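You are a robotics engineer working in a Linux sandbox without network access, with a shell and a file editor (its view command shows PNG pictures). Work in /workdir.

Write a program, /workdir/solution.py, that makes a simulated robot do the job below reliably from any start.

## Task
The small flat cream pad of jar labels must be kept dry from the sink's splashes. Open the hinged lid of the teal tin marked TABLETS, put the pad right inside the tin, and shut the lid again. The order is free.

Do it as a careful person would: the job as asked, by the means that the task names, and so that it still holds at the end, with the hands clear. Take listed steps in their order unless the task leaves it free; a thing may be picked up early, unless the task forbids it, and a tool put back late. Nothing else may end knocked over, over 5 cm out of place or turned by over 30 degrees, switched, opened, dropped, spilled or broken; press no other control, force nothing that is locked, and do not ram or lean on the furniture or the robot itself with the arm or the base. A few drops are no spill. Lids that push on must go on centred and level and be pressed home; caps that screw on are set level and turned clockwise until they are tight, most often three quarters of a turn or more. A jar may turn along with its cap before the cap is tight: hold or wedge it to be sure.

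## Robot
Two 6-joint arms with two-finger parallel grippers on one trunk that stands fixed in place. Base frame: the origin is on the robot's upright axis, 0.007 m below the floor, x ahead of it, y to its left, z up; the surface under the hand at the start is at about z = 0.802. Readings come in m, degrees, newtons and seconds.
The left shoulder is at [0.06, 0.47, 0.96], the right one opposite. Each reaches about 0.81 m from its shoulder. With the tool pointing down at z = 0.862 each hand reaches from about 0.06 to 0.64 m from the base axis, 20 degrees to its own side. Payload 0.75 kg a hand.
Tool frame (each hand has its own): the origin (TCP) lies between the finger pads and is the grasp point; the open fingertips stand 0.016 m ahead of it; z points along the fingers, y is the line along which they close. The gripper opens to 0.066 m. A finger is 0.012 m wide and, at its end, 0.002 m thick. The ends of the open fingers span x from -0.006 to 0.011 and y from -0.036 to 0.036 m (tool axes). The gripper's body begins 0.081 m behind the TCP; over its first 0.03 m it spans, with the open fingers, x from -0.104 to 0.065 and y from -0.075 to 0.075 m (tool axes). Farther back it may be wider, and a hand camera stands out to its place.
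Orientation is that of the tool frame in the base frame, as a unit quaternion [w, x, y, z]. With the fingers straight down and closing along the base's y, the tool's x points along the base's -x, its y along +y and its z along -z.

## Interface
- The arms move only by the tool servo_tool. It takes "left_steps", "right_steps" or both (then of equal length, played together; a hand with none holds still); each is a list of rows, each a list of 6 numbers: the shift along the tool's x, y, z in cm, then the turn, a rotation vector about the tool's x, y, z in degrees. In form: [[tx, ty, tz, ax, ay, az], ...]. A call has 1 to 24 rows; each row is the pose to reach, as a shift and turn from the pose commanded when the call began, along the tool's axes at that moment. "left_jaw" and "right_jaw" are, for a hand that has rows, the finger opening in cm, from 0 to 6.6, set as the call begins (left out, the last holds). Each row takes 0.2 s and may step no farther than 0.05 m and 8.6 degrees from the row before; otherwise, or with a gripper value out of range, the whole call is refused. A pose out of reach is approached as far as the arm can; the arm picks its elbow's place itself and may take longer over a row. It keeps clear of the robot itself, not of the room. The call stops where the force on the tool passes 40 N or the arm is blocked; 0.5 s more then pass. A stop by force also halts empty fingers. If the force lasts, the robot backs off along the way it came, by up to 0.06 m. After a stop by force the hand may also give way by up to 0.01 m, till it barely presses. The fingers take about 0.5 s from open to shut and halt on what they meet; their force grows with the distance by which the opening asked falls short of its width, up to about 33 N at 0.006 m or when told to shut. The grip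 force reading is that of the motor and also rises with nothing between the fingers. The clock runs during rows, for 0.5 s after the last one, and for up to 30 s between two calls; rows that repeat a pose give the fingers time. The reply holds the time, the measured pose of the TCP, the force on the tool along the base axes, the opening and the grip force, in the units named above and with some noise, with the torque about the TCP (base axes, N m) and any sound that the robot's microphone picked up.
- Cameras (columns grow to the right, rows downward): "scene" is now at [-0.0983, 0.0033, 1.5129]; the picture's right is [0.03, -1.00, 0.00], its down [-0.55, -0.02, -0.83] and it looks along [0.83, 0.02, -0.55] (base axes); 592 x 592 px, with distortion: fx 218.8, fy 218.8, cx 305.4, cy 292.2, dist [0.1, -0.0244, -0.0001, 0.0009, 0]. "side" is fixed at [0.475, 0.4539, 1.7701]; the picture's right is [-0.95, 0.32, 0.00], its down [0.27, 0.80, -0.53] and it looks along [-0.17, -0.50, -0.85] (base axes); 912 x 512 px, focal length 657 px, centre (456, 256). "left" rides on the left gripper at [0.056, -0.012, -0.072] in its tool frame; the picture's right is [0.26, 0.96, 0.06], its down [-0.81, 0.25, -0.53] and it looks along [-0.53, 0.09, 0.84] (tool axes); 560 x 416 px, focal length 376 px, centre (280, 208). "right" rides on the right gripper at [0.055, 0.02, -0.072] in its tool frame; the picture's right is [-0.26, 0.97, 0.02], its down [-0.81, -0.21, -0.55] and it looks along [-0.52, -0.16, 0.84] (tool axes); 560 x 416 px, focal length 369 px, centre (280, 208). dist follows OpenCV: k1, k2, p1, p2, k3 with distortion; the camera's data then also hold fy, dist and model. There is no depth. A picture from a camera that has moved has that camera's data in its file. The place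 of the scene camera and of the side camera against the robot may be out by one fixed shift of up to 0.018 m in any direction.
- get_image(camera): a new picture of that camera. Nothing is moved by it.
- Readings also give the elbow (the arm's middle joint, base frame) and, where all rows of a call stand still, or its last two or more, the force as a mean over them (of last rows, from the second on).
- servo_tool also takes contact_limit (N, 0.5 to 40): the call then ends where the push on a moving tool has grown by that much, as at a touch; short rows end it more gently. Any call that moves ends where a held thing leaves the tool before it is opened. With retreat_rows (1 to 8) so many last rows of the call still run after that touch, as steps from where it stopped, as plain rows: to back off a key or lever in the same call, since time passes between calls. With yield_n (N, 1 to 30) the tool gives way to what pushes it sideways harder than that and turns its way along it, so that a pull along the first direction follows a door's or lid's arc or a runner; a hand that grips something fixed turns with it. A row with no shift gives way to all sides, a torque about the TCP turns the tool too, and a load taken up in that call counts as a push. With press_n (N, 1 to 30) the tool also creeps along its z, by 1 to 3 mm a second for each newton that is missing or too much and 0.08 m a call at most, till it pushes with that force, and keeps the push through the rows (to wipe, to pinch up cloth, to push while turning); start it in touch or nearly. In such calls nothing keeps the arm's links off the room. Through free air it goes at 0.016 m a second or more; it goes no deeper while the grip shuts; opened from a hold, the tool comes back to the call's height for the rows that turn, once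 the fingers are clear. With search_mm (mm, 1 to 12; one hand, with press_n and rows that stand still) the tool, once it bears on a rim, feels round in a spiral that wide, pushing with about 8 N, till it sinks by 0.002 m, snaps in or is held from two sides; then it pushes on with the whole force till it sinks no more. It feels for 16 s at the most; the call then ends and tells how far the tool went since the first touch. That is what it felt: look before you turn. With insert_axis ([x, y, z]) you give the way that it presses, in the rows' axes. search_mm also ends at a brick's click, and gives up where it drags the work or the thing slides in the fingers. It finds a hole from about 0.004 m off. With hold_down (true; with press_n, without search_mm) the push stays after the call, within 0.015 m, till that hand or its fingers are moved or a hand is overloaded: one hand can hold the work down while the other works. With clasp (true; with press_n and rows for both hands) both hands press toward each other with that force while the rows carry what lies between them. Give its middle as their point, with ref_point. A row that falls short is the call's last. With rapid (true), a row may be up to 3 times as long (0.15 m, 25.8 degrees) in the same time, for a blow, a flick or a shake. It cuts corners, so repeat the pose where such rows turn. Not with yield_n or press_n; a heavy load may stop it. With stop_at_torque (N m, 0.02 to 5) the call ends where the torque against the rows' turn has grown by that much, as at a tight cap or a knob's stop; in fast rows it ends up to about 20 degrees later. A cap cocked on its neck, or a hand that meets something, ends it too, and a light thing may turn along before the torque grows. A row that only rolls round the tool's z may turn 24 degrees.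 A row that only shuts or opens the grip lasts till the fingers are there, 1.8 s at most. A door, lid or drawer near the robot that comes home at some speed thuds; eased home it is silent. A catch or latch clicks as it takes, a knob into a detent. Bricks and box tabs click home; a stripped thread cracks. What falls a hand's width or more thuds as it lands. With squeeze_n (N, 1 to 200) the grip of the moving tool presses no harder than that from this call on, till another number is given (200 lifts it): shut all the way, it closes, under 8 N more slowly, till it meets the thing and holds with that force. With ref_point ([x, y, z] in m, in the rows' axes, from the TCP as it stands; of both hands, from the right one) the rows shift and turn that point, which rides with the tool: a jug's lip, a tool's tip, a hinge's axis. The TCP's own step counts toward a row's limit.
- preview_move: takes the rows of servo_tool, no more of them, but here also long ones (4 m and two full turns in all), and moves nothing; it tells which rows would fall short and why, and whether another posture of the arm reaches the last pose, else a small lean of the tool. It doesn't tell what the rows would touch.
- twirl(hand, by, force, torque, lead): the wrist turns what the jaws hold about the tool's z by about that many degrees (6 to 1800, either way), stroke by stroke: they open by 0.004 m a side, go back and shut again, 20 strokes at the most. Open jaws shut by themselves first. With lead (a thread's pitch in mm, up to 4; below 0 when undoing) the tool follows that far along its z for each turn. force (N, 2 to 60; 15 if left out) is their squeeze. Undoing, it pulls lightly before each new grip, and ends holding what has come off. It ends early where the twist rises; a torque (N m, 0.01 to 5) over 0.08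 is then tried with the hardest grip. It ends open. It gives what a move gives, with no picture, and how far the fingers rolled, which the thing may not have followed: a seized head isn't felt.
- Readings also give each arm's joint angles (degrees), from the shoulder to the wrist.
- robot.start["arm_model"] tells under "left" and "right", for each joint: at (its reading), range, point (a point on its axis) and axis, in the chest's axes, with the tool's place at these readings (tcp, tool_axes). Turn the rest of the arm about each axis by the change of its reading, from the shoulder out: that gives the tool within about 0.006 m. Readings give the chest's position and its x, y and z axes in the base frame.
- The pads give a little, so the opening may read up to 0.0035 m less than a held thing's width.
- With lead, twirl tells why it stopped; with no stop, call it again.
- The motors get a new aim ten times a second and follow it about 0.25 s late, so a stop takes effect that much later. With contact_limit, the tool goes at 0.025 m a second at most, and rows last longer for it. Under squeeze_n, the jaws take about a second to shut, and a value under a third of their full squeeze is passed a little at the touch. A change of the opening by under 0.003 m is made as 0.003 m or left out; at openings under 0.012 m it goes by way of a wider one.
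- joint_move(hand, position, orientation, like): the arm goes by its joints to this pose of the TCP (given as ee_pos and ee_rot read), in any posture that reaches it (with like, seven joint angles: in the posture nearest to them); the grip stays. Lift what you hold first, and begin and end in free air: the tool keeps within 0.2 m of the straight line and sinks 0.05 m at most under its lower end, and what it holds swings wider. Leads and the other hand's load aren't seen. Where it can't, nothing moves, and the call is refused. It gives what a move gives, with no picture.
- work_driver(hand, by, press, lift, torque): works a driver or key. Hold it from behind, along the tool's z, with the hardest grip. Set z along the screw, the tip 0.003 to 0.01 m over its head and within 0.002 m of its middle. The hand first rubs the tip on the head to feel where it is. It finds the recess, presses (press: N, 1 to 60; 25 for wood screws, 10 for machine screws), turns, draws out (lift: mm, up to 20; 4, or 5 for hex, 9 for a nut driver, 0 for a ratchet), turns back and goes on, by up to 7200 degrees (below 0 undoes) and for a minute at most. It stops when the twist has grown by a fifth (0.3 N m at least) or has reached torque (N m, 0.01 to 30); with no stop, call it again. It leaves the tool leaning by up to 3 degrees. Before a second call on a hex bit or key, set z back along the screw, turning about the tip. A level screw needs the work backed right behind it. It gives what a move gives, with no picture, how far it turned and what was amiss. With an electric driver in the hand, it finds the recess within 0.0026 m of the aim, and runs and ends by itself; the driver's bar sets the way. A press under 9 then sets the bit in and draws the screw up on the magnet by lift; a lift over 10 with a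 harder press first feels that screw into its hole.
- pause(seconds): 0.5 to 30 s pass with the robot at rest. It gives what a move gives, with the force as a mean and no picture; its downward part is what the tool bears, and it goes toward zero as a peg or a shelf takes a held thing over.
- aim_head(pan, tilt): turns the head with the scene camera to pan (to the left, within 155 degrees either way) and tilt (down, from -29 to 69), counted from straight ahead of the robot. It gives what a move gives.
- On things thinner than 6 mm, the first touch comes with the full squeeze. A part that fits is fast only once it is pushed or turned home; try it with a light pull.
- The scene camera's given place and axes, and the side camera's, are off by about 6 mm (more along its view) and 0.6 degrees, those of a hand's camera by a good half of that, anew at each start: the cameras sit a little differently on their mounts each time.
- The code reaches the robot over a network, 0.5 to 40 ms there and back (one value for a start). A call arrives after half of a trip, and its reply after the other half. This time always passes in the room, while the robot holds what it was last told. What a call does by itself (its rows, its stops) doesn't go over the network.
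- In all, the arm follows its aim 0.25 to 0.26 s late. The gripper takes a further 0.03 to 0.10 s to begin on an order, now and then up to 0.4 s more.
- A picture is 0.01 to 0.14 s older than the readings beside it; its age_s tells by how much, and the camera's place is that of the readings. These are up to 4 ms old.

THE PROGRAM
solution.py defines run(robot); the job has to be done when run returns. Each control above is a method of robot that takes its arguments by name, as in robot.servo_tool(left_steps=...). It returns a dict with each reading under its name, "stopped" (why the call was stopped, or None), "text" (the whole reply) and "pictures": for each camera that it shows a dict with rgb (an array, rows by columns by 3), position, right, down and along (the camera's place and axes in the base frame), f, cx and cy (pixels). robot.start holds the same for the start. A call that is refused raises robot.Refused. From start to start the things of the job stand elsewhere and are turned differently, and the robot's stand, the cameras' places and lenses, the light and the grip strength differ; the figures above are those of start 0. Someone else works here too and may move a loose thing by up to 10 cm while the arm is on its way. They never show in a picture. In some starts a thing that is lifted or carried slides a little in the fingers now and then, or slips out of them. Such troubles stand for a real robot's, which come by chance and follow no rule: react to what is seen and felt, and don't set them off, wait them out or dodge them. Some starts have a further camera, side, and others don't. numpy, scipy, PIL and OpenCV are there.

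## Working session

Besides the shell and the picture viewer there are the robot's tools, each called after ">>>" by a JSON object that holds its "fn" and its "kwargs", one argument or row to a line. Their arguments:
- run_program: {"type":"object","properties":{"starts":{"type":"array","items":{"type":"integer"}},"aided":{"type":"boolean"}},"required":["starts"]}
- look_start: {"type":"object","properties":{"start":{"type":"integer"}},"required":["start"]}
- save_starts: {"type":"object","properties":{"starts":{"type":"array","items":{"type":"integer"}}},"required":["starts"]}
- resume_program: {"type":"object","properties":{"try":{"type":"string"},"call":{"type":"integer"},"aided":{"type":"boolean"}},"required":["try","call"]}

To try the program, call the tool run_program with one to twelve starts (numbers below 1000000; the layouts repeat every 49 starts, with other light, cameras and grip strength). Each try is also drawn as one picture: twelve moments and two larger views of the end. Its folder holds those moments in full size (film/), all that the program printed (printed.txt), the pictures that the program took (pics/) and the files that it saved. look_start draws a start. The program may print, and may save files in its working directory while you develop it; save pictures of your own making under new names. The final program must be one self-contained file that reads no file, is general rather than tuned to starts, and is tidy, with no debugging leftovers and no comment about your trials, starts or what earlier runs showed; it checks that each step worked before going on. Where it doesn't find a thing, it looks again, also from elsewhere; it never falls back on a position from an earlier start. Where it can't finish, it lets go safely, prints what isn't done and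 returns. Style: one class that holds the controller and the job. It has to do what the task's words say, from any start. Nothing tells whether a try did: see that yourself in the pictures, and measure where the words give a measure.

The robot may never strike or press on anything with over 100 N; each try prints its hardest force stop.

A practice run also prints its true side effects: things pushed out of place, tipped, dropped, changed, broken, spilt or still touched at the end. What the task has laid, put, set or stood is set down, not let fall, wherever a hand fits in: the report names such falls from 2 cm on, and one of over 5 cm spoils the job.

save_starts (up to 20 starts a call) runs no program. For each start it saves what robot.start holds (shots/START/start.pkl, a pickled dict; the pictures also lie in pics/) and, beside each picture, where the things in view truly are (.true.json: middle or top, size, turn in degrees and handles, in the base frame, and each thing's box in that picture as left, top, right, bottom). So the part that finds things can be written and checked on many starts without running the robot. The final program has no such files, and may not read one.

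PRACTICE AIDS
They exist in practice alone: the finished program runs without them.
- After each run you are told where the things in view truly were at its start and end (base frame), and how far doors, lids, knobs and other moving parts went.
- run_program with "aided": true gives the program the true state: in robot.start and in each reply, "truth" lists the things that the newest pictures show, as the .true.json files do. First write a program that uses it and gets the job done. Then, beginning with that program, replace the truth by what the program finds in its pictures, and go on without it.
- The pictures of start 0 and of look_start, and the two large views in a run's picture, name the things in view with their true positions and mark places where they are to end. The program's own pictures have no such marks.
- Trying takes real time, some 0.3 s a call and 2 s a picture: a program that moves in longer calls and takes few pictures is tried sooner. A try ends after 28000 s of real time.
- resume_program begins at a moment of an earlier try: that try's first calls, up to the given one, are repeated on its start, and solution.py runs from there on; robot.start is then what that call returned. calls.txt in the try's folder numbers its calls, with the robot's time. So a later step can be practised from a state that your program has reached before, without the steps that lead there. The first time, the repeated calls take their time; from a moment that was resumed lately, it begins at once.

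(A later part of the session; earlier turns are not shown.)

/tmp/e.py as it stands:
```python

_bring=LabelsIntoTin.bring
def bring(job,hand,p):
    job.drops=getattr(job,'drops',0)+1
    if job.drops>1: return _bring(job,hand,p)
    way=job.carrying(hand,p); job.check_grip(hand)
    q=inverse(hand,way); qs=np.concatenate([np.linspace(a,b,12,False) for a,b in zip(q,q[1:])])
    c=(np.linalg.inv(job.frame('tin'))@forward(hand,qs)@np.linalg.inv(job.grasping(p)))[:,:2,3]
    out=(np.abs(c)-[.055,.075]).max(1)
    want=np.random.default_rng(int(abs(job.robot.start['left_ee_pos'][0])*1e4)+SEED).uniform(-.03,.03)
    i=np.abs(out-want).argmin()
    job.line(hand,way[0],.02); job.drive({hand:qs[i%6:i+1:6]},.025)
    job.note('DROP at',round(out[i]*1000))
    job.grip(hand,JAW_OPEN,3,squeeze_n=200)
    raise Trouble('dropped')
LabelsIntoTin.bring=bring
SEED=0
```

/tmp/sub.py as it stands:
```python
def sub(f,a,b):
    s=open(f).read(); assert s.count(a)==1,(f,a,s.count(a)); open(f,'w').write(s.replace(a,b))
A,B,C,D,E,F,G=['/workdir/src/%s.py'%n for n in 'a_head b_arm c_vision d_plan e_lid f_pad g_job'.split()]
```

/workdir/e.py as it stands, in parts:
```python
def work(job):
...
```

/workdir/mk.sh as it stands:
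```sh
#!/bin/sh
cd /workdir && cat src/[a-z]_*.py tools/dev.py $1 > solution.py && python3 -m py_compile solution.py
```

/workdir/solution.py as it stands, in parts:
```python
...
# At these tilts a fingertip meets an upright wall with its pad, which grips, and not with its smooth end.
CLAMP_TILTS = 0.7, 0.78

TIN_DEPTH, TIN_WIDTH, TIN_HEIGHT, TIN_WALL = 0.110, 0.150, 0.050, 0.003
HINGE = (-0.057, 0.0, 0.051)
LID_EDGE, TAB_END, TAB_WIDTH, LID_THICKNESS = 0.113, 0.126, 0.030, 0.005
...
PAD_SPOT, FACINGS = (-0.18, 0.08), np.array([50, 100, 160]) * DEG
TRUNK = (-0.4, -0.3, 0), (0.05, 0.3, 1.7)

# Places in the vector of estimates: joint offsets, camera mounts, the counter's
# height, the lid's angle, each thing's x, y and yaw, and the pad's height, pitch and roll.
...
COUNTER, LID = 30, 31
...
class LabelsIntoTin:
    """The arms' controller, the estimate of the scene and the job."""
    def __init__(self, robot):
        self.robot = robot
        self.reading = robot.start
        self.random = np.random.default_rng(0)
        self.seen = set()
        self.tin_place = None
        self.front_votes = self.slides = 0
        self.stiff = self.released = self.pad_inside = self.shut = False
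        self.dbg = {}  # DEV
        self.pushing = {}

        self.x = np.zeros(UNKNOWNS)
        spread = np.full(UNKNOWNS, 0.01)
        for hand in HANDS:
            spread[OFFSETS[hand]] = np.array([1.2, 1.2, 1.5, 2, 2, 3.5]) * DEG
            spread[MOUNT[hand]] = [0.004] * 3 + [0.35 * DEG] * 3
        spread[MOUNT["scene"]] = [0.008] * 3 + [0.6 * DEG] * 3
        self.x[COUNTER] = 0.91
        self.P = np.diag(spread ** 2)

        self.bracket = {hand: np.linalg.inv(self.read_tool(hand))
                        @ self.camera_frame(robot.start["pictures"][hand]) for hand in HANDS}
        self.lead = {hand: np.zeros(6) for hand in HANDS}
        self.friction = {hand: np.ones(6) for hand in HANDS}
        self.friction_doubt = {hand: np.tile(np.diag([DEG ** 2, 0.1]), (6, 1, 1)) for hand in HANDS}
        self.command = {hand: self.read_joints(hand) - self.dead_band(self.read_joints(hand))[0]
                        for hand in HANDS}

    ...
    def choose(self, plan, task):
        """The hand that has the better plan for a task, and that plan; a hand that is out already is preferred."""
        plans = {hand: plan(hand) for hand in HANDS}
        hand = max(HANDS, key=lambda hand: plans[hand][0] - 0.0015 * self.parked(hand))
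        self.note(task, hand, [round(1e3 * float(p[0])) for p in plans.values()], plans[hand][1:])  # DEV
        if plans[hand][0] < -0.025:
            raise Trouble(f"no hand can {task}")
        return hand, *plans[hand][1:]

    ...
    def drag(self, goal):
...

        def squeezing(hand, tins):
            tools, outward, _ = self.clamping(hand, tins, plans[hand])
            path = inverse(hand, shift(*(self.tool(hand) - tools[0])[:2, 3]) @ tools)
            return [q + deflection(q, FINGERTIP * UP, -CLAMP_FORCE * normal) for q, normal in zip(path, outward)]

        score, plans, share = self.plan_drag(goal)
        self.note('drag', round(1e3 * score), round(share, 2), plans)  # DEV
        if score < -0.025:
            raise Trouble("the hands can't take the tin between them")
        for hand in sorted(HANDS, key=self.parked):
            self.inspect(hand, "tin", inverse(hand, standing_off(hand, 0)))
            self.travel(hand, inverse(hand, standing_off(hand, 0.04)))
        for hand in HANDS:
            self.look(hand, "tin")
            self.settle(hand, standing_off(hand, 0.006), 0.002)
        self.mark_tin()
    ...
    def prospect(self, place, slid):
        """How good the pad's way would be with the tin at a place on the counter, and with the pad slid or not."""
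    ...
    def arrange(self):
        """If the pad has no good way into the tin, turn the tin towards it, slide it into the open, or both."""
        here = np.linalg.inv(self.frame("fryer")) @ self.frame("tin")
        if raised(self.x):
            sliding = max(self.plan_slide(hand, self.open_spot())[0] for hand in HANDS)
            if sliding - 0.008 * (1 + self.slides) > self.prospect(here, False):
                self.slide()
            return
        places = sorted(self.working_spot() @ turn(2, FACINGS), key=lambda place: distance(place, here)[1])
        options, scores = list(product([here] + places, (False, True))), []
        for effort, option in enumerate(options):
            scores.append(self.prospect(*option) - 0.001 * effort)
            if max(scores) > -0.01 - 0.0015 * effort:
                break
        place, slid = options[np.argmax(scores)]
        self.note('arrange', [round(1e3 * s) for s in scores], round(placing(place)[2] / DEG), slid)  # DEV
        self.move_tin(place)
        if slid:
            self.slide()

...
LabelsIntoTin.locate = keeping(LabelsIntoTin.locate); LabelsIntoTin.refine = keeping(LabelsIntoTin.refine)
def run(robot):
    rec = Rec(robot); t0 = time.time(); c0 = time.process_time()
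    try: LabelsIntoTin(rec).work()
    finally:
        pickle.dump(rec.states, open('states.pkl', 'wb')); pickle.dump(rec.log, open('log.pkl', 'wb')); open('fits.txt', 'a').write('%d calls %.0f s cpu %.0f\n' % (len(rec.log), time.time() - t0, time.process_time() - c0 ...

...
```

>>> {"fn": "run_program", "kwargs": {
  "starts": [128,130,131,133,136,137,138,139,143],
  "aided": true
}}

```text
start 128: the program ran to its end; ended at 503 s after 237 calls; force stops 0; side effects: none; picture: runs/066_start128/film.png
truly, at the start (base frame, m): tablets tin lid middle [0.372, -0.086, 0.974], turned to 8.2 degrees (shut 0.0, open 100.0); pad of jar labels middle [0.416, 0.078, 0.915], turned 52.0 degrees; tablets tin middle [0.372, -0.086, 0.937], turned 97.0 degrees; dishwasher tablet middle [0.353, -0.137, 0.923], turned -173.0 degrees; dishwasher tablet middle [0.401, -0.129, 0.923], turned -168.0 degrees; right fryer dial middle [0.563, -0.042, 1.16], turned to 0.0 degrees (shut 0.0, open 240.0); left fryer dial middle [0.549, 0.132, 1.16], turned to 0.0 degrees (shut 0.0, open 240.0); right fryer drawer middle [0.605, -0.039, 0.989], slid to 0.0 (shut 0.0, open 0.2)
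truly, at the end (base frame, m): tablets tin lid middle [0.374, -0.089, 0.966], turned to -0.0 degrees (shut 0.0, open 100.0); pad of jar labels middle [0.371, -0.07, 0.93], turned -84.0 degrees; tablets tin middle [0.373, -0.089, 0.937], turned 97.0 degrees; dishwasher tablet middle [0.354, -0.15, 0.923], turned -176.0 degrees; dishwasher tablet middle [0.344, -0.125, 0.923], turned -176.0 degrees; dishwasher tablet middle [0.401, -0.146, 0.923], turned -173.0 degrees; left fryer dial middle [0.549, 0.132, 1.16], turned to 0.0 degrees (shut 0.0, open 240.0)
truly, parts that move: tablets tin lid turns from 0 (shut) to 100 (open) degrees: 8.2 at the start, -0 to 97.6 on the way, -0 at the end; right fryer dial turns from 0 (shut) to 240 (open) degrees: 0 at the start, 0 to 0 on the way, 0 at the end; left fryer dial turns from 0 (shut) to 240 (open) degrees: 0 at the start, 0 to 0 on the way, 0 at the end; right fryer drawer slides from 0 (shut) to 200 (open) mm: 0 at the start, 0 to 0 on the way, 0 at the end; left fryer drawer slides from 0 (shut) to 200 (open) mm: 0 at the start, 0 to 0 on the way, 0 at the end; dishwasher door turns from 0 (shut) to 88 (open) degrees: -0 at the start, -0 to -0 on the way, -0 at the end
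Trouble: the pad isn't where it was seen.
Trouble: dropped.
Trouble: no hand can put the pad into the tin.
Trouble: no hand can put the pad into the tin.
Trouble: no hand can put the pad into the tin.
Trouble: no hand can put the pad into the tin.

start 130: the program ran to its end; ended at 206 s after 107 calls; force stops 0; side effects: none; picture: runs/066_start130/film.png
truly, at the start (base frame, m): tablets tin lid middle [0.41, 0.029, 0.978], turned to 14.7 degrees (shut 0.0, open 100.0); pad of jar labels middle [0.408, 0.168, 0.913], turned 147.0 degrees; tablets tin middle [0.409, 0.03, 0.935], turned -157.0 degrees; dishwasher tablet middle [0.357, 0.036, 0.921], turned -66.0 degrees; dishwasher tablet middle [0.399, 0.053, 0.921], turned -63.0 degrees; left fryer dial middle [0.596, 0.292, 1.157], turned to 0.0 degrees (shut 0.0, open 240.0); right fryer dial middle [0.616, 0.118, 1.157], turned to 0.0 degrees (shut 0.0, open 240.0); dishwasher tablet middle [0.374, -0.011, 0.921], turned -67.0 degrees; left fryer drawer middle [0.637, 0.297, 0.987], slid to 0.0 (shut 0.0, open 0.2); right fryer drawer middle [0.658, 0.123, 0.987], slid to 0.0 (shut 0.0, open 0.2)
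truly, at the end (base frame, m): tablets tin lid middle [0.409, 0.031, 0.964], turned to -0.0 degrees (shut 0.0, open 100.0); pad of jar labels middle [0.407, 0.031, 0.932], turned -67.0 degrees; tablets tin middle [0.409, 0.03, 0.935], turned -157.0 degrees; left fryer dial middle [0.596, 0.292, 1.157], turned to 0.0 degrees (shut 0.0, open 240.0)
truly, parts that move: tablets tin lid turns from 0 (shut) to 100 (open) degrees: 14.7 at the start, -0 to 99.2 on the way, -0 at the end; left fryer dial turns from 0 (shut) to 240 (open) degrees: 0 at the start, 0 to 0 on the way, 0 at the end; right fryer dial turns from 0 (shut) to 240 (open) degrees: 0 at the start, 0 to 0 on the way, 0 at the end; left fryer drawer slides from 0 (shut) to 200 (open) mm: 0 at the start, 0 to 0 on the way, 0 at the end; right fryer drawer slides from 0 (shut) to 200 (open) mm: 0 at the start, 0 to 0 on the way, 0 at the end; dishwasher door turns from 0 (shut) to 88 (open) degrees: -0 at the start, -0 to -0 on the way, -0 at the end
Trouble: dropped.

start 131: the program ran to its end; ended at 214 s after 114 calls; force stops 0; side effects: none; picture: runs/066_start131/film.png
truly, at the start (base frame, m): tablets tin lid middle [0.433, 0.013, 0.971], turned to 15.0 degrees (shut 0.0, open 100.0); pad of jar labels middle [0.427, 0.175, 0.905], turned 109.0 degrees; tablets tin middle [0.431, 0.013, 0.927], turned -104.0 degrees; dishwasher tablet middle [0.42, 0.063, 0.914], turned -9.0 degrees; left fryer dial middle [0.625, 0.156, 1.15], turned to 0.0 degrees (shut 0.0, open 240.0); dishwasher tablet middle [0.407, 0.018, 0.914], turned -10.0 degrees; dishwasher tablet middle [0.395, -0.026, 0.914], turned -12.0 degrees; dishwasher tablet middle [0.442, -0.04, 0.914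], turned -14.0 degrees; right fryer dial middle [0.615, -0.018, 1.15], turned to 0.0 degrees (shut 0.0, open 240.0); left fryer drawer middle [0.667, 0.154, 0.979], slid to 0.0 (shut 0.0, open 0.2)
truly, at the end (base frame, m): tablets tin lid middle [0.43, 0.013, 0.956], turned to -0.0 degrees (shut 0.0, open 100.0); pad of jar labels middle [0.431, 0.021, 0.924], turned 166.0 degrees; tablets tin middle [0.431, 0.013, 0.927], turned -104.0 degrees
truly, parts that move: tablets tin lid turns from 0 (shut) to 100 (open) degrees: 15 at the start, -0 to 100 on the way, -0 at the end; left fryer dial turns from 0 (shut) to 240 (open) degrees: 0 at the start, 0 to 0 on the way, 0 at the end; right fryer dial turns from 0 (shut) to 240 (open) degrees: 0 at the start, 0 to 0 on the way, 0 at the end; left fryer drawer slides from 0 (shut) to 200 (open) mm: 0 at the start, 0 to 0 on the way, 0 at the end; right fryer drawer slides from 0 (shut) to 200 (open) mm: 0 at the start, 0 to 0 on the way, 0 at the end; dishwasher door turns from 0 (shut) to 88 (open) degrees: -0 at the start, -0 to -0 on the way, -0 at the end
Trouble: dropped.

start 133: the program ran to its end; ended at 188 s after 104 calls; force stops 0; side effects: none; picture: runs/066_start133/film.png
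truly, at the start (base frame, m): tablets tin lid middle [0.471, 0.029, 0.985], turned to 16.5 degrees (shut 0.0, open 100.0); pad of jar labels middle [0.408, 0.257, 0.918], turned 154.0 degrees; tablets tin middle [0.469, 0.027, 0.94], turned -60.0 degrees; left fryer dial middle [0.587, 0.297, 1.162], turned to 0.0 degrees (shut 0.0, open 240.0); right fryer dial middle [0.607, 0.124, 1.162], turned to 0.0 degrees (shut 0.0, open 240.0); dishwasher tablet middle [0.426, 0.056, 0.926], turned 35.0 degrees; dishwasher tablet middle [0.466, 0.082, 0.926], turned 29.0 degrees; dishwasher tablet middle [0.448, 0.015, 0.926], turned 34.0 degrees; dishwasher tablet middle [0.49, 0.04, 0.926], turned 35.0 degrees; dishwasher tablet middle [0.47, -0.026, 0.926], turned 31.0 degrees; dishwasher tablet middle [0.514, -0.003, 0.926], turned 30.0 degrees; left fryer drawer middle [0.629, 0.302, 0.992], slid to 0.0 (shut 0.0, open 0.2); right fryer drawer middle [0.649, 0.128, 0.992], slid to 0.0 (shut 0.0, open 0.2)
truly, at the end (base frame, m): tablets tin lid middle [0.47, 0.025, 0.969], turned to -0.0 degrees (shut 0.0, open 100.0); pad of jar labels middle [0.464, 0.051, 0.934], turned 124.0 degrees; tablets tin middle [0.47, 0.026, 0.94], turned -61.0 degrees; left fryer dial middle [0.587, 0.297, 1.162], turned to 0.0 degrees (shut 0.0, open 240.0); left fryer drawer middle [0.629, 0.302, 0.992], slid to 0.0 (shut 0.0, open 0.2)
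truly, parts that move: tablets tin lid turns from 0 (shut) to 100 (open) degrees: 16.5 at the start, -0 to 98.1 on the way, -0 at the end; left fryer dial turns from 0 (shut) to 240 (open) degrees: 0 at the start, 0 to 0 on the way, 0 at the end; right fryer dial turns from 0 (shut) to 240 (open) degrees: 0 at the start, 0 to 0 on the way, 0 at the end; left fryer drawer slides from 0 (shut) to 200 (open) mm: 0 at the start, 0 to 0 on the way, 0 at the end; right fryer drawer slides from 0 (shut) to 200 (open) mm: 0 at the start, 0 to 0 on the way, 0 at the end; dishwasher door turns from 0 (shut) to 88 (open) degrees: -0 at the start, -0 to -0 on the way, -0 at the end
Trouble: dropped.

start 136: the program ran to its end; ended at 216 s after 105 calls; force stops 0; side effects: none; picture: runs/066_start136/film.png
truly, at the start (base frame, m): tablets tin lid middle [0.538, -0.031, 0.98], turned to 14.2 degrees (shut 0.0, open 100.0); pad of jar labels middle [0.433, 0.03, 0.915], turned 55.0 degrees; tablets tin middle [0.537, -0.029, 0.937], turned -139.0 degrees; left fryer dial middle [0.489, 0.254, 1.159], turned to 0.0 degrees (shut 0.0, open 240.0); left fryer drawer middle [0.522, 0.281, 0.988], slid to 0.0 (shut 0.0, open 0.2); air fryer middle [0.649, 0.272, 1.064], turned -51.0 degrees
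truly, at the end (base frame, m): tablets tin lid middle [0.536, -0.028, 0.965], turned to -0.0 degrees (shut 0.0, open 100.0); pad of jar labels middle [0.514, -0.022, 0.934], turned 40.0 degrees; tablets tin middle [0.537, -0.029, 0.937], turned -139.0 degrees; left fryer dial middle [0.489, 0.254, 1.159], turned to 0.0 degrees (shut 0.0, open 240.0); left fryer drawer middle [0.522, 0.281, 0.988], slid to 0.0 (shut 0.0, open 0.2); air fryer middle [0.649, 0.272, 1.064], turned -51.0 degrees
truly, parts that move: tablets tin lid turns from 0 (shut) to 100 (open) degrees: 14.2 at the start, -0 to 98.7 on the way, -0 at the end; left fryer dial turns from 0 (shut) to 240 (open) degrees: 0 at the start, 0 to 0 on the way, 0 at the end; left fryer drawer slides from 0 (shut) to 200 (open) mm: 0 at the start, 0 to 0 on the way, 0 at the end; right fryer dial turns from 0 (shut) to 240 (open) degrees: 0 at the start, 0 to 0 on the way, 0 at the end; right fryer drawer slides from 0 (shut) to 200 (open) mm: 0 at the start, 0 to 0 on the way, 0 at the end; dishwasher door turns from 0 (shut) to 88 (open) degrees: -0 at the start, -0 to -0 on the way, -0 at the end
Trouble: dropped.

start 137: the program ran to its end; ended at 152 s after 83 calls; force stops 0; side effects: none; picture: runs/066_start137/film.png
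truly, at the start (base frame, m): tablets tin lid middle [0.449, -0.02, 0.97], turned to 15.0 degrees (shut 0.0, open 100.0); pad of jar labels middle [0.471, 0.137, 0.904], turned -72.0 degrees; tablets tin middle [0.448, -0.019, 0.926], turned -98.0 degrees; dishwasher tablet middle [0.416, -0.062, 0.913], turned -6.0 degrees; dishwasher tablet middle [0.431, 0.03, 0.913], turned -3.0 degrees; dishwasher tablet middle [0.423, -0.017, 0.913], turned -3.0 degrees; dishwasher tablet middle [0.465, -0.071, 0.913], turned -8.0 degrees; dishwasher tablet middle [0.479, 0.025, 0.913], turned -8.0 degrees; right fryer dial middle [0.645, 0.025, 1.149], turned to 0.0 degrees (shut 0.0, open 240.0); left fryer dial middle [0.648, 0.2, 1.149], turned to 0.0 degrees (shut 0.0, open 240.0)
truly, at the end (base frame, m): tablets tin lid middle [0.447, -0.019, 0.955], turned to -0.0 degrees (shut 0.0, open 100.0); pad of jar labels middle [0.447, 0.019, 0.923], turned -8.0 degrees; tablets tin middle [0.448, -0.019, 0.926], turned -98.0 degrees
truly, parts that move: tablets tin lid turns from 0 (shut) to 100 (open) degrees: 15 at the start, -0 to 96.8 on the way, -0 at the end; right fryer dial turns from 0 (shut) to 240 (open) degrees: 0 at the start, 0 to 0 on the way, 0 at the end; left fryer dial turns from 0 (shut) to 240 (open) degrees: 0 at the start, 0 to 0 on the way, 0 at the end; right fryer drawer slides from 0 (shut) to 200 (open) mm: 0 at the start, 0 to 0 on the way, 0 at the end; left fryer drawer slides from 0 (shut) to 200 (open) mm: 0 at the start, 0 to 0 on the way, 0 at the end; dishwasher door turns from 0 (shut) to 88 (open) degrees: -0 at the start, -0 to -0 on the way, -0 at the end
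Trouble: dropped.

start 138: the program ran to its end; ended at 285 s after 139 calls; force stops 0; side effects: none; picture: runs/066_start138/film.png
truly, at the start (base frame, m): tablets tin lid middle [0.519, -0.073, 0.972], turned to 11.9 degrees (shut 0.0, open 100.0); pad of jar labels middle [0.448, 0.148, 0.909], turned -22.0 degrees; tablets tin middle [0.518, -0.073, 0.931], turned -85.0 degrees; dishwasher tablet middle [0.491, -0.029, 0.918], turned 10.0 degrees; left fryer dial middle [0.664, 0.184, 1.154], turned to 0.0 degrees (shut 0.0, open 240.0); right fryer dial middle [0.658, 0.01, 1.154], turned to 0.0 degrees (shut 0.0, open 240.0)
truly, at the end (base frame, m): tablets tin lid middle [0.526, -0.079, 0.96], turned to -0.0 degrees (shut 0.0, open 100.0); pad of jar labels middle [0.517, -0.068, 0.928], turned -100.0 degrees; tablets tin middle [0.527, -0.079, 0.931], turned -80.0 degrees
truly, parts that move: tablets tin lid turns from 0 (shut) to 100 (open) degrees: 11.9 at the start, 0 to 90 on the way, -0 at the end; left fryer dial turns from 0 (shut) to 240 (open) degrees: 0 at the start, 0 to 0 on the way, 0 at the end; right fryer dial turns from 0 (shut) to 240 (open) degrees: 0 at the start, 0 to 0 on the way, 0 at the end; right fryer drawer slides from 0 (shut) to 200 (open) mm: 0 at the start, 0 to 0 on the way, 0 at the end; left fryer drawer slides from 0 (shut) to 200 (open) mm: 0 at the start, 0 to 0 on the way, 0 at the end; dishwasher door turns from 0 (shut) to 88 (open) degrees: -0 at the start, -0 to -0 on the way, -0 at the end; hot tap turns from 0 (shut) to 80 (open) degrees: 0 at the start, 0 to 0 on the way, 0 at the end
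Trouble: dropped.
Trouble: the pad isn't where it was seen.

start 139: the program ran to its end; ended at 247 s after 127 calls; force stops 0; side effects: none; picture: runs/066_start139/film.png
truly, at the start (base frame, m): tablets tin lid middle [0.447, -0.012, 0.969], turned to 10.5 degrees (shut 0.0, open 100.0); pad of jar labels middle [0.5, 0.103, 0.908], turned 151.0 degrees; tablets tin middle [0.448, -0.012, 0.93], turned 168.0 degrees; dishwasher tablet middle [0.407, 0.023, 0.916], turned -101.0 degrees; right fryer dial middle [0.611, 0.061, 1.152], turned to 0.0 degrees (shut 0.0, open 240.0); left fryer dial middle [0.611, 0.236, 1.152], turned to 0.0 degrees (shut 0.0, open 240.0); dishwasher tablet middle [0.498, 0.001, 0.916], turned -97.0 degrees
truly, at the end (base frame, m): tablets tin lid middle [0.445, -0.009, 0.958], turned to -0.0 degrees (shut 0.0, open 100.0); pad of jar labels middle [0.452, -0.015, 0.927], turned 78.0 degrees; tablets tin middle [0.445, -0.01, 0.93], turned 169.0 degrees; left fryer dial middle [0.611, 0.236, 1.152], turned to 0.0 degrees (shut 0.0, open 240.0)
truly, parts that move: tablets tin lid turns from 0 (shut) to 100 (open) degrees: 10.5 at the start, -0 to 100 on the way, -0 at the end; right fryer dial turns from 0 (shut) to 240 (open) degrees: 0 at the start, 0 to 0 on the way, 0 at the end; left fryer dial turns from 0 (shut) to 240 (open) degrees: 0 at the start, 0 to 0 on the way, 0 at the end; right fryer drawer slides from 0 (shut) to 200 (open) mm: 0 at the start, 0 to 0 on the way, 0 at the end; left fryer drawer slides from 0 (shut) to 200 (open) mm: 0 at the start, 0 to 0 on the way, 0 at the end; dishwasher door turns from 0 (shut) to 88 (open) degrees: -0 at the start, -0 to -0 on the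 way, -0 at the end
Trouble: dropped.

start 143: the program ran to its end; ended at 306 s after 146 calls; force stops 0; side effects: none; picture: runs/066_start143/film.png
truly, at the start (base frame, m): tablets tin lid middle [0.477, -0.002, 0.978], turned to 6.1 degrees (shut 0.0, open 100.0); pad of jar labels middle [0.54, 0.207, 0.921], turned 47.0 degrees; tablets tin middle [0.477, -0.002, 0.943], turned -62.0 degrees; dishwasher tablet middle [0.435, 0.028, 0.929], turned 33.0 degrees; dishwasher tablet middle [0.476, 0.053, 0.929], turned 28.0 degrees; dishwasher tablet middle [0.456, -0.014, 0.929], turned 33.0 degrees; right fryer dial middle [0.636, 0.044, 1.165], turned to 0.0 degrees (shut 0.0, open 240.0); dishwasher tablet middle [0.477, -0.055, 0.929], turned 30.0 degrees; left fryer dial middle [0.637, 0.219, 1.165], turned to 0.0 degrees (shut 0.0, open 240.0)
truly, at the end (base frame, m): tablets tin lid middle [0.477, -0.002, 0.972], turned to -0.0 degrees (shut 0.0, open 100.0); pad of jar labels middle [0.469, 0.006, 0.94], turned -63.0 degrees; tablets tin middle [0.477, -0.002, 0.943], turned -62.0 degrees
truly, parts that move: tablets tin lid turns from 0 (shut) to 100 (open) degrees: 6.1 at the start, -0 to 100 on the way, -0 at the end; right fryer dial turns from 0 (shut) to 240 (open) degrees: 0 at the start, 0 to 0 on the way, 0 at the end; left fryer dial turns from 0 (shut) to 240 (open) degrees: 0 at the start, 0 to 0 on the way, 0 at the end; right fryer drawer slides from 0 (shut) to 200 (open) mm: 0 at the start, 0 to 0 on the way, 0 at the end; left fryer drawer slides from 0 (shut) to 200 (open) mm: 0 at the start, 0 to 0 on the way, 0 at the end; dishwasher door turns from 0 (shut) to 88 (open) degrees: -0 at the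 start, -0 to -0 on the way, -0 at the end
Trouble: dropped.
Trouble: no hand can put the pad into the tin.
```

```bash
cd /workdir && grep -E "TROUBLE|DROP|slide|slid|put the|inside|pad/(left|right)|down|lay" runs/066_start128/fits.txt | cut -c1-170 | sed 's/z0 [0-9.]* lid [0-9.]*//' | tail -52; echo; grep -E "TROUBLE|DROP|slide|slid|put the|inside|pad/(left|right)" runs/066_start143/fits.txt | cut -c1-150 | sed 's/z0 [0-9.]* lid [0-9.]*//' | tail -22
```

```text
98 pad/right [0.13, 0.13, 0.13] at 0.380 -0.087 98  poise [17. -0.  1.] rel [-1.  7.  2.] S2
98 pad/right [0.89] at 0.375 -0.046 -83  poise [27. 37. -0.] rel [-28.  20.  -3.] S3
100 pad/right [0.91] at 0.374 -0.046 -83  poise [28. 37. -0.] rel [-0.  0. -0.] S1
100 inside False [31. 76. 57.]
100 put the pad into the tin right [-85, -36] (array([-0.9156,  0.5039, -0.0081,  0.    ,  0.0026,  1.7841,  0.0055,  0.0661, -0.3452]),)
100 TROUBLE no hand can put the pad into the tin
109 pad/right [0.91] at 0.375 -0.046 -83  poise [28. 38. -0.] rel [-1. -2.  1.] S0
109 inside False [32. 76. 57.]
109 slide the pad right [-135, -1] (array([-0.219 ,  0.2484,  1.0004, -0.1489]),)
111 pad/right [0.92] at 0.375 -0.046 -83  poise [28. 38. -0.] rel [-0.  1. -0.] S1
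114 pad/right [0.92] at 0.375 -0.045 -83  poise [28. 38. -1.] rel [-1. -2.  0.] S1
118 slid  r 4,-2,-6 F -15,-13,1 w 31.9 | tin [0.373, -0.09, 0.937] 97.0 0 lid 97.4
123 pad/right [0.15, 0.13, 0.15] at 0.378 -0.082 -87  poise [21.  1. -1.] rel [ 3. -1. -0.] S6
123 pad/right [0.81, 0.7, 0.89] at 0.378 -0.051 -83  poise [32. 39. 13.] rel [-59.  30.   7.] S5
125 pad/right [0.89] at 0.377 -0.051 -83  poise [30. 38. 11.] rel [ 3. -4.  3.] S1
125 inside False [32. 75. 64.]
125 put the pad into the tin right [-82, -39] (array([ 0.8396,  0.4076, -0.0069,  0.0008, -0.0087,  1.7813,  0.0036,  0.0993, -0.8634]),)
125 TROUBLE no hand can put the pad into the tin
136 pad/right [0.91] at 0.376 -0.049 -83  poise [28. 38.  5.] rel [  1. -15.   7.] S2
136 inside False [32. 75. 59.]
136 slide the pad right [-135, -1] (array([-0.2992,  0.522 ,  1.0808, -0.1822]),)
138 pad/right [0.91] at 0.376 -0.049 -83  poise [28. 38.  3.] rel [-1. -4.  1.] S1
141 pad/right [0.93] at 0.377 -0.048 -83  poise [28. 37. -0.] rel [-1. -4.  2.] S4
146 slid  r 3,-4,-6 F -14,-14,3 w 31.9 | tin [0.373, -0.09, 0.937] 97.0 0 lid 97.4
151 pad/right [0.13, 0.13, 0.14] at 0.381 -0.086 -85  poise [18.  1. -0.] rel [ 0. -4.  1.] S2
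151 pad/right [0.85, 0.6, 0.01] at 0.377 -0.049 -83  poise [27. 36.  4.] rel [-61.   6.  -1.] S0
153 pad/right [0.9] at 0.377 -0.049 -83  poise [27. 36.  2.] rel [-1. -4.  1.] S1
153 inside False [32. 74. 56.]
153 put the pad into the tin right [-83, -40] (array([-0.3832,  0.5192, -0.0073,  0.0005,  0.0004,  1.7647,  0.0123,  0.0687,  0.1543]),)
153 TROUBLE no hand can put the pad into the tin
162 pad/right [0.92] at 0.377 -0.048 -83  poise [28. 37.  1.] rel [-2. -2.  0.] S0
162 inside False [32. 74. 57.]
162 slide the pad right [-135, -1] (array([-0.1579,  0.1272,  1.0159, -0.1672]),)
164 pad/right [0.92] at 0.377 -0.048 -83  poise [28. 37.  1.] rel [-0. -0. -0.] S1
167 pad/right [0.95] at 0.377 -0.048 -83  poise [28. 37. -1.] rel [-1. -2.  1.] S1
171 slid  r 3,-3,-7 F -14,-14,2 w 31.9 | tin [0.373, -0.09, 0.937] 97.0 0 lid 97.5
176 pad/right [0.15, 0.14, 0.29] at 0.381 -0.082 -83  poise [18.  1. -1.] rel [ 5. -7.  3.] S5
176 pad/right [0.83, 0.64, 0.84, 0.92] at 0.378 -0.051 -83  poise [30. 36. 10.] rel [-59.  23.   7.] S4
178 pad/right [0.89] at 0.378 -0.051 -83  poise [29. 36.  9.] rel [ 1. -2.  2.] S0
178 inside False [32. 74. 61.]
178 put the pad into the tin right [-48, -41] (array([-0.4152,  0.3992, -0.0022,  0.0019, -0.0126,  1.6771, -0.0186,  0.1237,  0.322 ]),)
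178 TROUBLE no hand can put the pad into the tin
189 pad/right [0.91] at 0.378 -0.049 -83  poise [27. 37.  5.] rel [ -2. -11.   5.] S1
189 inside False [32. 74. 57.]
189 slide the pad right [-135, -1] (array([-0.2811,  0.4145,  1.0794, -0.1976]),)
191 pad/right [0.91] at 0.378 -0.049 -83  poise [27. 36.  3.] rel [ 1. -3.  0.] S2
194 pad/right [0.95] at 0.378 -0.049 -84  poise [27. 36. -0.] rel [-1. -5.  1.] S4
199 slid  r 1,3,-3 F -13,-9,6 w 32.5 | tin [0.373, -0.089, 0.937] 97.0 0 lid 97.6
204 pad/right [0.56, 0.6, 0.59] at 0.377 -0.076 -83  poise [18.  6.  4.] rel [3. 6. 7.] S16
204 pad/right [0.89] at 0.376 -0.069 95  poise [ 13. -17.   1.] rel [-120.  -69.   27.] S0
206 pad/right [0.9] at 0.376 -0.069 96  poise [ 14. -17.  -0.] rel [ 0. -0.  0.] S2
206 inside True [29. 60. 31.]

70 pad/left [0.04, 0.04, 0.04] at 0.478 0.096 -1  poise [0. 0. 0.] rel [ 0. -5. -0.] S0
70 pad/left [0.82, 0.63, 0.04] at 0.460 0.017 -74  poise [37. 21. -4.] rel [-80. -14. -76.] S1
72 pad/left [0.9] at 0.462 0.015 -74  poise [35. 21. -4.] rel [-2. -1.  1.] S3
72 inside False [47. 76. 57.]
72 slide the pad right [-8, -1] (array([ 0.0533, -0.0001, -0.7883, -0.4069]),)
75 pad/right [0.96] at 0.467 0.021 -73  poise [35. 21. -4.] rel [ 5. -0.  1.] S11
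78 pad/right [0.94] at 0.468 0.022 -73  poise [35. 21. -4.] rel [ 2. -2. -2.] S1
82 slid  r 1,-0,4 F -18,-6,9 w 31.9 | tin [0.477, -0.002, 0.943] -62.0 0 lid 100.0
87 pad/right [0.14, 0.13, 0.13] at 0.477 -0.011 -75  poise [24.  6. -0.] rel [ -6. -13.  -6.] S19
87 pad/right [0.96] at 0.468 0.022 108  poise [ 35. -24.   1.] rel [ 7. 34. -9.] S0
89 pad/right [0.95] at 0.468 0.022 108  poise [ 35. -24.   1.] rel [ 0.  0. -0.] S0
89 inside False [45. 75. 57.]
89 put the pad into the tin right [-37, -38] (array([-0.6793,  0.7683, -0.028 ,  0.0001,  0.0099, -1.8396, -0.0031, -0.0068, -0.435 ]),)
89 TROUBLE no hand can put the pad into the tin
96 pad/left [0.91] at 0.468 0.021 108  poise [ 35. -24.   0.] rel [-1. -2.  1.] S0
96 inside False [45. 75. 56.]
96 slide the pad right [-11, -1] (array([-0.0279,  0.0425, -1.0627,  0.4477]),)
99 pad/right [0.96] at 0.468 0.023 108  poise [ 35. -24.   1.] rel [-1.  0. -1.] S5
102 pad/right [0.94] at 0.469 0.023 108  poise [ 35. -24.   1.] rel [-0.  1. -1.] S0
109 slid  r 1,-9,0 F 11,3,8 w 31.4 | tin [0.477, -0.002, 0.943] -62.0 0 lid 100.0
114 pad/right [0.94] at 0.466 -0.006 115  poise [18.  1.  0.] rel [-5.  1.  0.] S13
114 inside True [32. 52. 25.]
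```

```bash
cd /workdir && python3 - <<'EOF'
exec(open('/tmp/sub.py').read())
sub(F,'''            if sliding - 0.008 * (1 + self.slides) > self.prospect(here, False):
''','''            if self.prospect(here, False) < max(sliding - 0.008 * (1 + self.slides), FEASIBLE):
''')
sub(D,"if plans[hand][0] < -0.025:","if plans[hand][0] < FEASIBLE:")
sub(E,"if score < -0.025:","if score < FEASIBLE:")
sub(A,'''CLAMP_TILTS = 0.7, 0.78
''','''CLAMP_TILTS = 0.7, 0.78
# Plans are rated by the room that they lack; below this rating they aren't carried out.
FEASIBLE = -0.025
''')
sub(A,'''TRUNK = (-0.4, -0.3, 0), (0.05, 0.3, 1.7)
''','''TRUNK = (-0.4, -0.3, 0), (0.05, 0.3, 1.7)
USUAL_COUNTER_HEIGHT = 0.91
''')
sub(B,"self.x[COUNTER] = 0.91","self.x[COUNTER] = USUAL_COUNTER_HEIGHT")
EOF
cat > final.sh <<'EOF'
#!/bin/sh
cd /workdir && (cat src/[a-z]_*.py | grep -v '# DEV$'; printf '\n\ndef run(robot):\n    LabelsIntoTin(robot).work()\n') | python3 -c "
import sys,re
s=sys.stdin.read()
s=re.sub(r'\n+(    # -{20})',r'\n\n\1',s)
open('solution.py','w').write(s)" && python3 -m py_compile solution.py
EOF
chmod +x final.sh && ./final.sh && wc solution.py && awk 'length>120{print FILENAME": "FNR": "length}' solution.py; python3 - <<'EOF'
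import ast,re,collections
s=open('/workdir/solution.py').read(); t=ast.parse(s)
names=set()
for n in ast.walk(t):
    if isinstance(n,ast.FunctionDef): names.add(n.name)
    if isinstance(n,ast.Name) and isinstance(n.ctx,ast.Store): names.add(n.id)
    if isinstance(n,ast.Attribute) and isinstance(n.ctx,ast.Store): names.add(n.attr)
used={n.id for n in ast.walk(t) if isinstance(n,ast.Name) and isinstance(n.ctx,ast.Load)}|{n.attr for n in ast.walk(t) if isinstance(n,ast.Attribute) and isinstance(n.ctx,ast.Load)}
print('unused',names-used)
for f in ast.walk(t):
    if isinstance(f,ast.FunctionDef):
        u={n.id for n in ast.walk(f) if isinstance(n,ast.Name) and isinstance(n.ctx,ast.Load)}
        x=[a.arg for a in f.args.args if a.arg not in u]+[n.id for n in ast.walk(f) if isinstance(n,ast.Name) and isinstance(n.ctx,ast.Store) and n.id not in u and n.id!='_']
        if x: print(f.name,x)
EOF
cp -r src tools/src_067; sed -i 's/^SEED=0/SEED=1/' /tmp/e.py; ./mk.sh /tmp/e.py
```

```text
 1670 10214 85676 solution.py
unused {'_', 'run', '__init__'}
view_tool ['self']
```

>>> {"fn": "run_program", "kwargs": {
  "starts": [147,148,150,152,155,166,168,170],
  "aided": true
}}

```text
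start 147: the program ran to its end; ended at 186 s after 93 calls; force stops 0; side effects: none; picture: runs/067_start147/film.png
truly, at the start (base frame, m): tablets tin lid middle [0.44, 0.045, 0.983], turned to 12.1 degrees (shut 0.0, open 100.0); pad of jar labels middle [0.339, 0.244, 0.92], turned 99.0 degrees; tablets tin middle [0.441, 0.045, 0.942], turned 115.0 degrees; left fryer dial middle [0.572, 0.273, 1.165], turned to 0.0 degrees (shut 0.0, open 240.0); right fryer dial middle [0.582, 0.099, 1.165], turned to 0.0 degrees (shut 0.0, open 240.0); dishwasher tablet middle [0.445, 0.098, 0.929], turned -153.0 degrees; dishwasher tablet middle [0.482, 0.013, 0.929], turned -150.0 degrees; left fryer drawer middle [0.614, 0.276, 0.994], slid to 0.0 (shut 0.0, open 0.2); right fryer drawer middle [0.624, 0.101, 0.994], slid to 0.0 (shut 0.0, open 0.2); washing-up bowl middle [0.555, -0.662, 0.881], turned -86.0 degrees; air fryer middle [0.712, 0.194, 1.07], turned -86.0 degrees
truly, at the end (base frame, m): tablets tin lid middle [0.442, 0.045, 0.971], turned to -0.0 degrees (shut 0.0, open 100.0); pad of jar labels middle [0.436, 0.05, 0.939], turned 114.0 degrees; tablets tin middle [0.441, 0.045, 0.942], turned 115.0 degrees; left fryer dial middle [0.572, 0.273, 1.165], turned to 0.0 degrees (shut 0.0, open 240.0); left fryer drawer middle [0.614, 0.276, 0.994], slid to 0.0 (shut 0.0, open 0.2)
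truly, parts that move: tablets tin lid turns from 0 (shut) to 100 (open) degrees: 12.1 at the start, -0 to 97.5 on the way, -0 at the end; left fryer dial turns from 0 (shut) to 240 (open) degrees: 0 at the start, 0 to 0 on the way, 0 at the end; right fryer dial turns from 0 (shut) to 240 (open) degrees: 0 at the start, 0 to 0 on the way, 0 at the end; left fryer drawer slides from 0 (shut) to 200 (open) mm: 0 at the start, 0 to 0 on the way, 0 at the end; right fryer drawer slides from 0 (shut) to 200 (open) mm: 0 at the start, 0 to 0 on the way, 0 at the end; dishwasher door turns from 0 (shut) to 88 (open) degrees: -0 at the start, -0 to -0 on the way, -0 at the end
Trouble: dropped.

start 148: the program ran to its end; ended at 514 s after 310 calls; force stops 0; side effects: none; picture: runs/067_start148/film.png
truly, at the start (base frame, m): tablets tin lid middle [0.448, -0.07, 0.958], turned to -0.0 degrees (shut 0.0, open 100.0); pad of jar labels middle [0.53, 0.152, 0.907], turned -88.0 degrees; tablets tin middle [0.448, -0.071, 0.929], turned 123.0 degrees; right fryer dial middle [0.647, -0.015, 1.151], turned to 0.0 degrees (shut 0.0, open 240.0)
truly, at the end (base frame, m): tablets tin lid middle [0.444, -0.066, 0.958], turned to -0.0 degrees (shut 0.0, open 100.0); pad of jar labels middle [0.429, -0.056, 0.926], turned -68.0 degrees; tablets tin middle [0.443, -0.067, 0.929], turned 120.0 degrees
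truly, parts that move: tablets tin lid turns from 0 (shut) to 100 (open) degrees: -0 at the start, -0 to 99.5 on the way, -0 at the end; right fryer dial turns from 0 (shut) to 240 (open) degrees: 0 at the start, 0 to 0 on the way, 0 at the end; right fryer drawer slides from 0 (shut) to 200 (open) mm: 0 at the start, 0 to 0 on the way, 0 at the end; left fryer dial turns from 0 (shut) to 240 (open) degrees: 0 at the start, 0 to 0 on the way, 0 at the end; left fryer drawer slides from 0 (shut) to 200 (open) mm: 0 at the start, 0 to 0 on the way, 0 at the end; hot tap turns from 0 (shut) to 80 (open) degrees: 0 at the start, 0 to 0 on the way, 0 at the end; dishwasher door turns from 0 (shut) to 88 (open) degrees: -0 at the start, -0 to -0 on the way, -0 at the end
Trouble: dropped.
Trouble: no hand can slide the pad.

start 150: the program ran to its end; ended at 303 s after 164 calls; force stops 0; side effects: none; picture: runs/067_start150/film.png
truly, at the start (base frame, m): tablets tin lid middle [0.468, -0.055, 0.972], turned to 9.2 degrees (shut 0.0, open 100.0); pad of jar labels middle [0.479, 0.232, 0.912], turned 6.0 degrees; tablets tin middle [0.468, -0.055, 0.934], turned -19.0 degrees; left fryer dial middle [0.654, 0.208, 1.157], turned to 0.0 degrees (shut 0.0, open 240.0)
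truly, at the end (base frame, m): tablets tin lid middle [0.468, -0.052, 0.963], turned to -0.0 degrees (shut 0.0, open 100.0); pad of jar labels middle [0.471, -0.053, 0.931], turned 67.0 degrees; tablets tin middle [0.469, -0.051, 0.934], turned -23.0 degrees
truly, parts that move: tablets tin lid turns from 0 (shut) to 100 (open) degrees: 9.2 at the start, -0 to 97.3 on the way, -0 at the end; left fryer dial turns from 0 (shut) to 240 (open) degrees: 0 at the start, 0 to 0 on the way, 0 at the end; right fryer dial turns from 0 (shut) to 240 (open) degrees: 0 at the start, 0 to 0 on the way, 0 at the end; right fryer drawer slides from 0 (shut) to 200 (open) mm: 0 at the start, 0 to 0 on the way, 0 at the end; left fryer drawer slides from 0 (shut) to 200 (open) mm: 0 at the start, 0 to 0 on the way, 0 at the end; dishwasher door turns from 0 (shut) to 88 (open) degrees: -0 at the start, -0 to -0 on the way, -0 at the end
Trouble: dropped.

start 152: the program ran to its end; ended at 328 s after 98 calls; force stops 0; side effects: none; picture: runs/067_start152/film.png
truly, at the start (base frame, m): tablets tin lid middle [0.488, -0.15, 0.987], turned to 14.1 degrees (shut 0.0, open 100.0); pad of jar labels middle [0.5, 0.191, 0.922], turned -69.0 degrees; tablets tin middle [0.49, -0.15, 0.944], turned 91.0 degrees; dishwasher tablet middle [0.466, -0.101, 0.931], turned -180.0 degrees; dishwasher tablet middle [0.515, -0.103, 0.931], turned -178.0 degrees; right fryer dial middle [0.701, -0.047, 1.167], turned to 0.0 degrees (shut 0.0, open 240.0)
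truly, at the end (base frame, m): tablets tin lid middle [0.488, -0.15, 0.987], turned to 14.1 degrees (shut 0.0, open 100.0); pad of jar labels middle [0.5, 0.191, 0.922], turned -69.0 degrees; tablets tin middle [0.49, -0.15, 0.944], turned 91.0 degrees
truly, parts that move: tablets tin lid turns from 0 (shut) to 100 (open) degrees: 14.1 at the start, 14.1 to 14.1 on the way, 14.1 at the end; right fryer dial turns from 0 (shut) to 240 (open) degrees: 0 at the start, 0 to 0 on the way, 0 at the end; right fryer drawer slides from 0 (shut) to 200 (open) mm: 0 at the start, 0 to 0 on the way, 0 at the end; left fryer dial turns from 0 (shut) to 240 (open) degrees: 0 at the start, 0 to 0 on the way, 0 at the end; left fryer drawer slides from 0 (shut) to 200 (open) mm: 0 at the start, 0 to 0 on the way, 0 at the end
Trouble: the hands can't take the tin between them.
Trouble: the hands can't take the tin between them.
Trouble: the hands can't take the tin between them.
Trouble: the hands can't take the tin between them.
Trouble: the hands can't take the tin between them.
Trouble: the hands can't take the tin between them.
Trouble: the hands can't take the tin between them.
Trouble: the hands can't take the tin between them.
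Trouble: the hands can't take the tin between them.
Trouble: the hands can't take the tin between them.
Trouble: the hands can't take the tin between them.
Trouble: the hands can't take the tin between them.
Not done: the pad isn't in the tin.

start 155: the program ran to its end; ended at 349 s after 196 calls; force stops 0; side effects: none; picture: runs/067_start155/film.png
truly, at the start (base frame, m): tablets tin lid middle [0.517, -0.067, 0.968], turned to -0.0 degrees (shut 0.0, open 100.0); pad of jar labels middle [0.524, 0.116, 0.918], turned -106.0 degrees; tablets tin middle [0.516, -0.066, 0.94], turned 54.0 degrees
truly, at the end (base frame, m): tablets tin lid middle [0.496, -0.067, 0.968], turned to -0.0 degrees (shut 0.0, open 100.0); pad of jar labels middle [0.498, -0.062, 0.937], turned -143.0 degrees; tablets tin middle [0.495, -0.066, 0.94], turned 59.0 degrees
truly, parts that move: tablets tin lid turns from 0 (shut) to 100 (open) degrees: -0 at the start, -0 to 98.8 on the way, -0 at the end; right fryer dial turns from 0 (shut) to 240 (open) degrees: 0 at the start, 0 to 0 on the way, 0 at the end; right fryer drawer slides from 0 (shut) to 200 (open) mm: -0 at the start, -0 to -0 on the way, 0 at the end; left fryer dial turns from 0 (shut) to 240 (open) degrees: 0 at the start, 0 to 0 on the way, 0 at the end; left fryer drawer slides from 0 (shut) to 200 (open) mm: 0 at the start, 0 to 0 on the way, 0 at the end; dishwasher door turns from 0 (shut) to 88 (open) degrees: -0 at the start, -0 to -0 on the way, -0 at the end
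Trouble: dropped.

start 166: the program ran to its end; ended at 210 s after 101 calls; force stops 0; side effects: none; picture: runs/067_start166/film.png
truly, at the start (base frame, m): tablets tin lid middle [0.492, 0.019, 0.968], turned to 11.5 degrees (shut 0.0, open 100.0); pad of jar labels middle [0.4, 0.183, 0.906], turned -90.0 degrees; tablets tin middle [0.491, 0.019, 0.928], turned -109.0 degrees; left fryer dial middle [0.502, 0.281, 1.15], turned to 0.0 degrees (shut 0.0, open 240.0); right fryer dial middle [0.611, 0.144, 1.15], turned to 0.0 degrees (shut 0.0, open 240.0); left fryer drawer middle [0.535, 0.307, 0.98], slid to 0.0 (shut 0.0, open 0.2); dishwasher tablet middle [0.485, 0.071, 0.914], turned -14.0 degrees; dishwasher tablet middle [0.468, 0.027, 0.914], turned -15.0 degrees; dishwasher tablet middle [0.452, -0.016, 0.914], turned -18.0 degrees; right fryer drawer middle [0.644, 0.17, 0.98], slid to 0.0 (shut 0.0, open 0.2); air fryer middle [0.663, 0.296, 1.055], turned -52.0 degrees; dishwasher tablet middle [0.498, -0.035, 0.914], turned -20.0 degrees
truly, at the end (base frame, m): tablets tin lid middle [0.491, 0.02, 0.957], turned to -0.0 degrees (shut 0.0, open 100.0); pad of jar labels middle [0.495, 0.024, 0.925], turned -22.0 degrees; tablets tin middle [0.492, 0.019, 0.928], turned -109.0 degrees; left fryer dial middle [0.502, 0.281, 1.15], turned to 0.0 degrees (shut 0.0, open 240.0); left fryer drawer middle [0.535, 0.307, 0.98], slid to 0.0 (shut 0.0, open 0.2); air fryer middle [0.663, 0.296, 1.055], turned -52.0 degrees
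truly, parts that move: tablets tin lid turns from 0 (shut) to 100 (open) degrees: 11.5 at the start, -0 to 99.9 on the way, -0 at the end; left fryer dial turns from 0 (shut) to 240 (open) degrees: 0 at the start, 0 to 0 on the way, 0 at the end; right fryer dial turns from 0 (shut) to 240 (open) degrees: 0 at the start, 0 to 0 on the way, 0 at the end; left fryer drawer slides from 0 (shut) to 200 (open) mm: 0 at the start, 0 to 0 on the way, 0 at the end; right fryer drawer slides from 0 (shut) to 200 (open) mm: 0 at the start, 0 to 0 on the way, 0 at the end; dishwasher door turns from 0 (shut) to 88 (open) degrees: -0 at the start, -0 to -0 on the way, -0 at the end
Trouble: dropped.

start 168: the program ran to its end; ended at 316 s after 165 calls; force stops 0; side effects: none; picture: runs/067_start168/film.png
truly, at the start (base frame, m): tablets tin lid middle [0.386, -0.005, 0.984], turned to 12.8 degrees (shut 0.0, open 100.0); pad of jar labels middle [0.459, 0.118, 0.92], turned 107.0 degrees; tablets tin middle [0.385, -0.004, 0.942], turned -137.0 degrees; dishwasher tablet middle [0.368, 0.013, 0.929], turned -43.0 degrees; dishwasher tablet middle [0.334, -0.017, 0.929], turned -45.0 degrees; dishwasher tablet middle [0.403, 0.044, 0.929], turned -42.0 degrees; left fryer dial middle [0.582, 0.188, 1.165], turned to 0.0 degrees (shut 0.0, open 240.0); right fryer dial middle [0.578, 0.013, 1.165], turned to 0.0 degrees (shut 0.0, open 240.0); dishwasher tablet middle [0.365, -0.055, 0.929], turned -47.0 degrees; dishwasher tablet middle [0.438, 0.01, 0.929], turned -47.0 degrees; left fryer drawer middle [0.624, 0.187, 0.994], slid to 0.0 (shut 0.0, open 0.2); right fryer drawer middle [0.62, 0.012, 0.994], slid to 0.0 (shut 0.0, open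 0.2)
truly, at the end (base frame, m): tablets tin lid middle [0.384, -0.004, 0.971], turned to -0.0 degrees (shut 0.0, open 100.0); pad of jar labels middle [0.384, -0.01, 0.939], turned 133.0 degrees; tablets tin middle [0.385, -0.004, 0.942], turned -137.0 degrees; left fryer dial middle [0.582, 0.188, 1.165], turned to 0.0 degrees (shut 0.0, open 240.0)
truly, parts that move: tablets tin lid turns from 0 (shut) to 100 (open) degrees: 12.8 at the start, -0 to 99.5 on the way, -0 at the end; left fryer dial turns from 0 (shut) to 240 (open) degrees: 0 at the start, 0 to 0 on the way, 0 at the end; right fryer dial turns from 0 (shut) to 240 (open) degrees: 0 at the start, 0 to 0 on the way, 0 at the end; left fryer drawer slides from 0 (shut) to 200 (open) mm: 0 at the start, 0 to 0 on the way, 0 at the end; right fryer drawer slides from 0 (shut) to 200 (open) mm: 0 at the start, 0 to 0 on the way, 0 at the end; dishwasher door turns from 0 (shut) to 88 (open) degrees: -0 at the start, -0 to -0 on the way, -0 at the end
Trouble: no hand can put the pad into the tin.
Trouble: dropped.
Trouble: the pad isn't between the fingers.

start 170: the program ran to its end; ended at 244 s after 123 calls; force stops 0; side effects: none; picture: runs/067_start170/film.png
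truly, at the start (base frame, m): tablets tin lid middle [0.389, -0.004, 0.971], turned to 10.5 degrees (shut 0.0, open 100.0); pad of jar labels middle [0.385, 0.211, 0.91], turned -15.0 degrees; tablets tin middle [0.389, -0.003, 0.932], turned -177.0 degrees; dishwasher tablet middle [0.342, 0.02, 0.918], turned -86.0 degrees; dishwasher tablet middle [0.388, 0.021, 0.918], turned -83.0 degrees; dishwasher tablet middle [0.342, -0.029, 0.918], turned -88.0 degrees; left fryer dial middle [0.585, 0.219, 1.154], turned to 0.0 degrees (shut 0.0, open 240.0); right fryer dial middle [0.586, 0.044, 1.154], turned to 0.0 degrees (shut 0.0, open 240.0); left fryer drawer middle [0.628, 0.219, 0.984], slid to 0.0 (shut 0.0, open 0.2); right fryer drawer middle [0.628, 0.044, 0.984], slid to 0.0 (shut 0.0, open 0.2)
truly, at the end (base frame, m): tablets tin lid middle [0.389, -0.003, 0.96], turned to -0.0 degrees (shut 0.0, open 100.0); pad of jar labels middle [0.394, 0.001, 0.929], turned -87.0 degrees; tablets tin middle [0.389, -0.003, 0.932], turned -177.0 degrees; left fryer dial middle [0.585, 0.219, 1.154], turned to 0.0 degrees (shut 0.0, open 240.0)
truly, parts that move: tablets tin lid turns from 0 (shut) to 100 (open) degrees: 10.5 at the start, -0 to 98.3 on the way, -0 at the end; left fryer dial turns from 0 (shut) to 240 (open) degrees: 0 at the start, 0 to 0 on the way, 0 at the end; right fryer dial turns from 0 (shut) to 240 (open) degrees: 0 at the start, 0 to 0 on the way, 0 at the end; left fryer drawer slides from 0 (shut) to 200 (open) mm: 0 at the start, 0 to 0 on the way, 0 at the end; right fryer drawer slides from 0 (shut) to 200 (open) mm: 0 at the start, 0 to 0 on the way, 0 at the end; dishwasher door turns from 0 (shut) to 88 (open) degrees: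 -0 at the start, -0 to -0 on the way, -0 at the end
Trouble: the pad isn't where it was seen.
Trouble: dropped.
```

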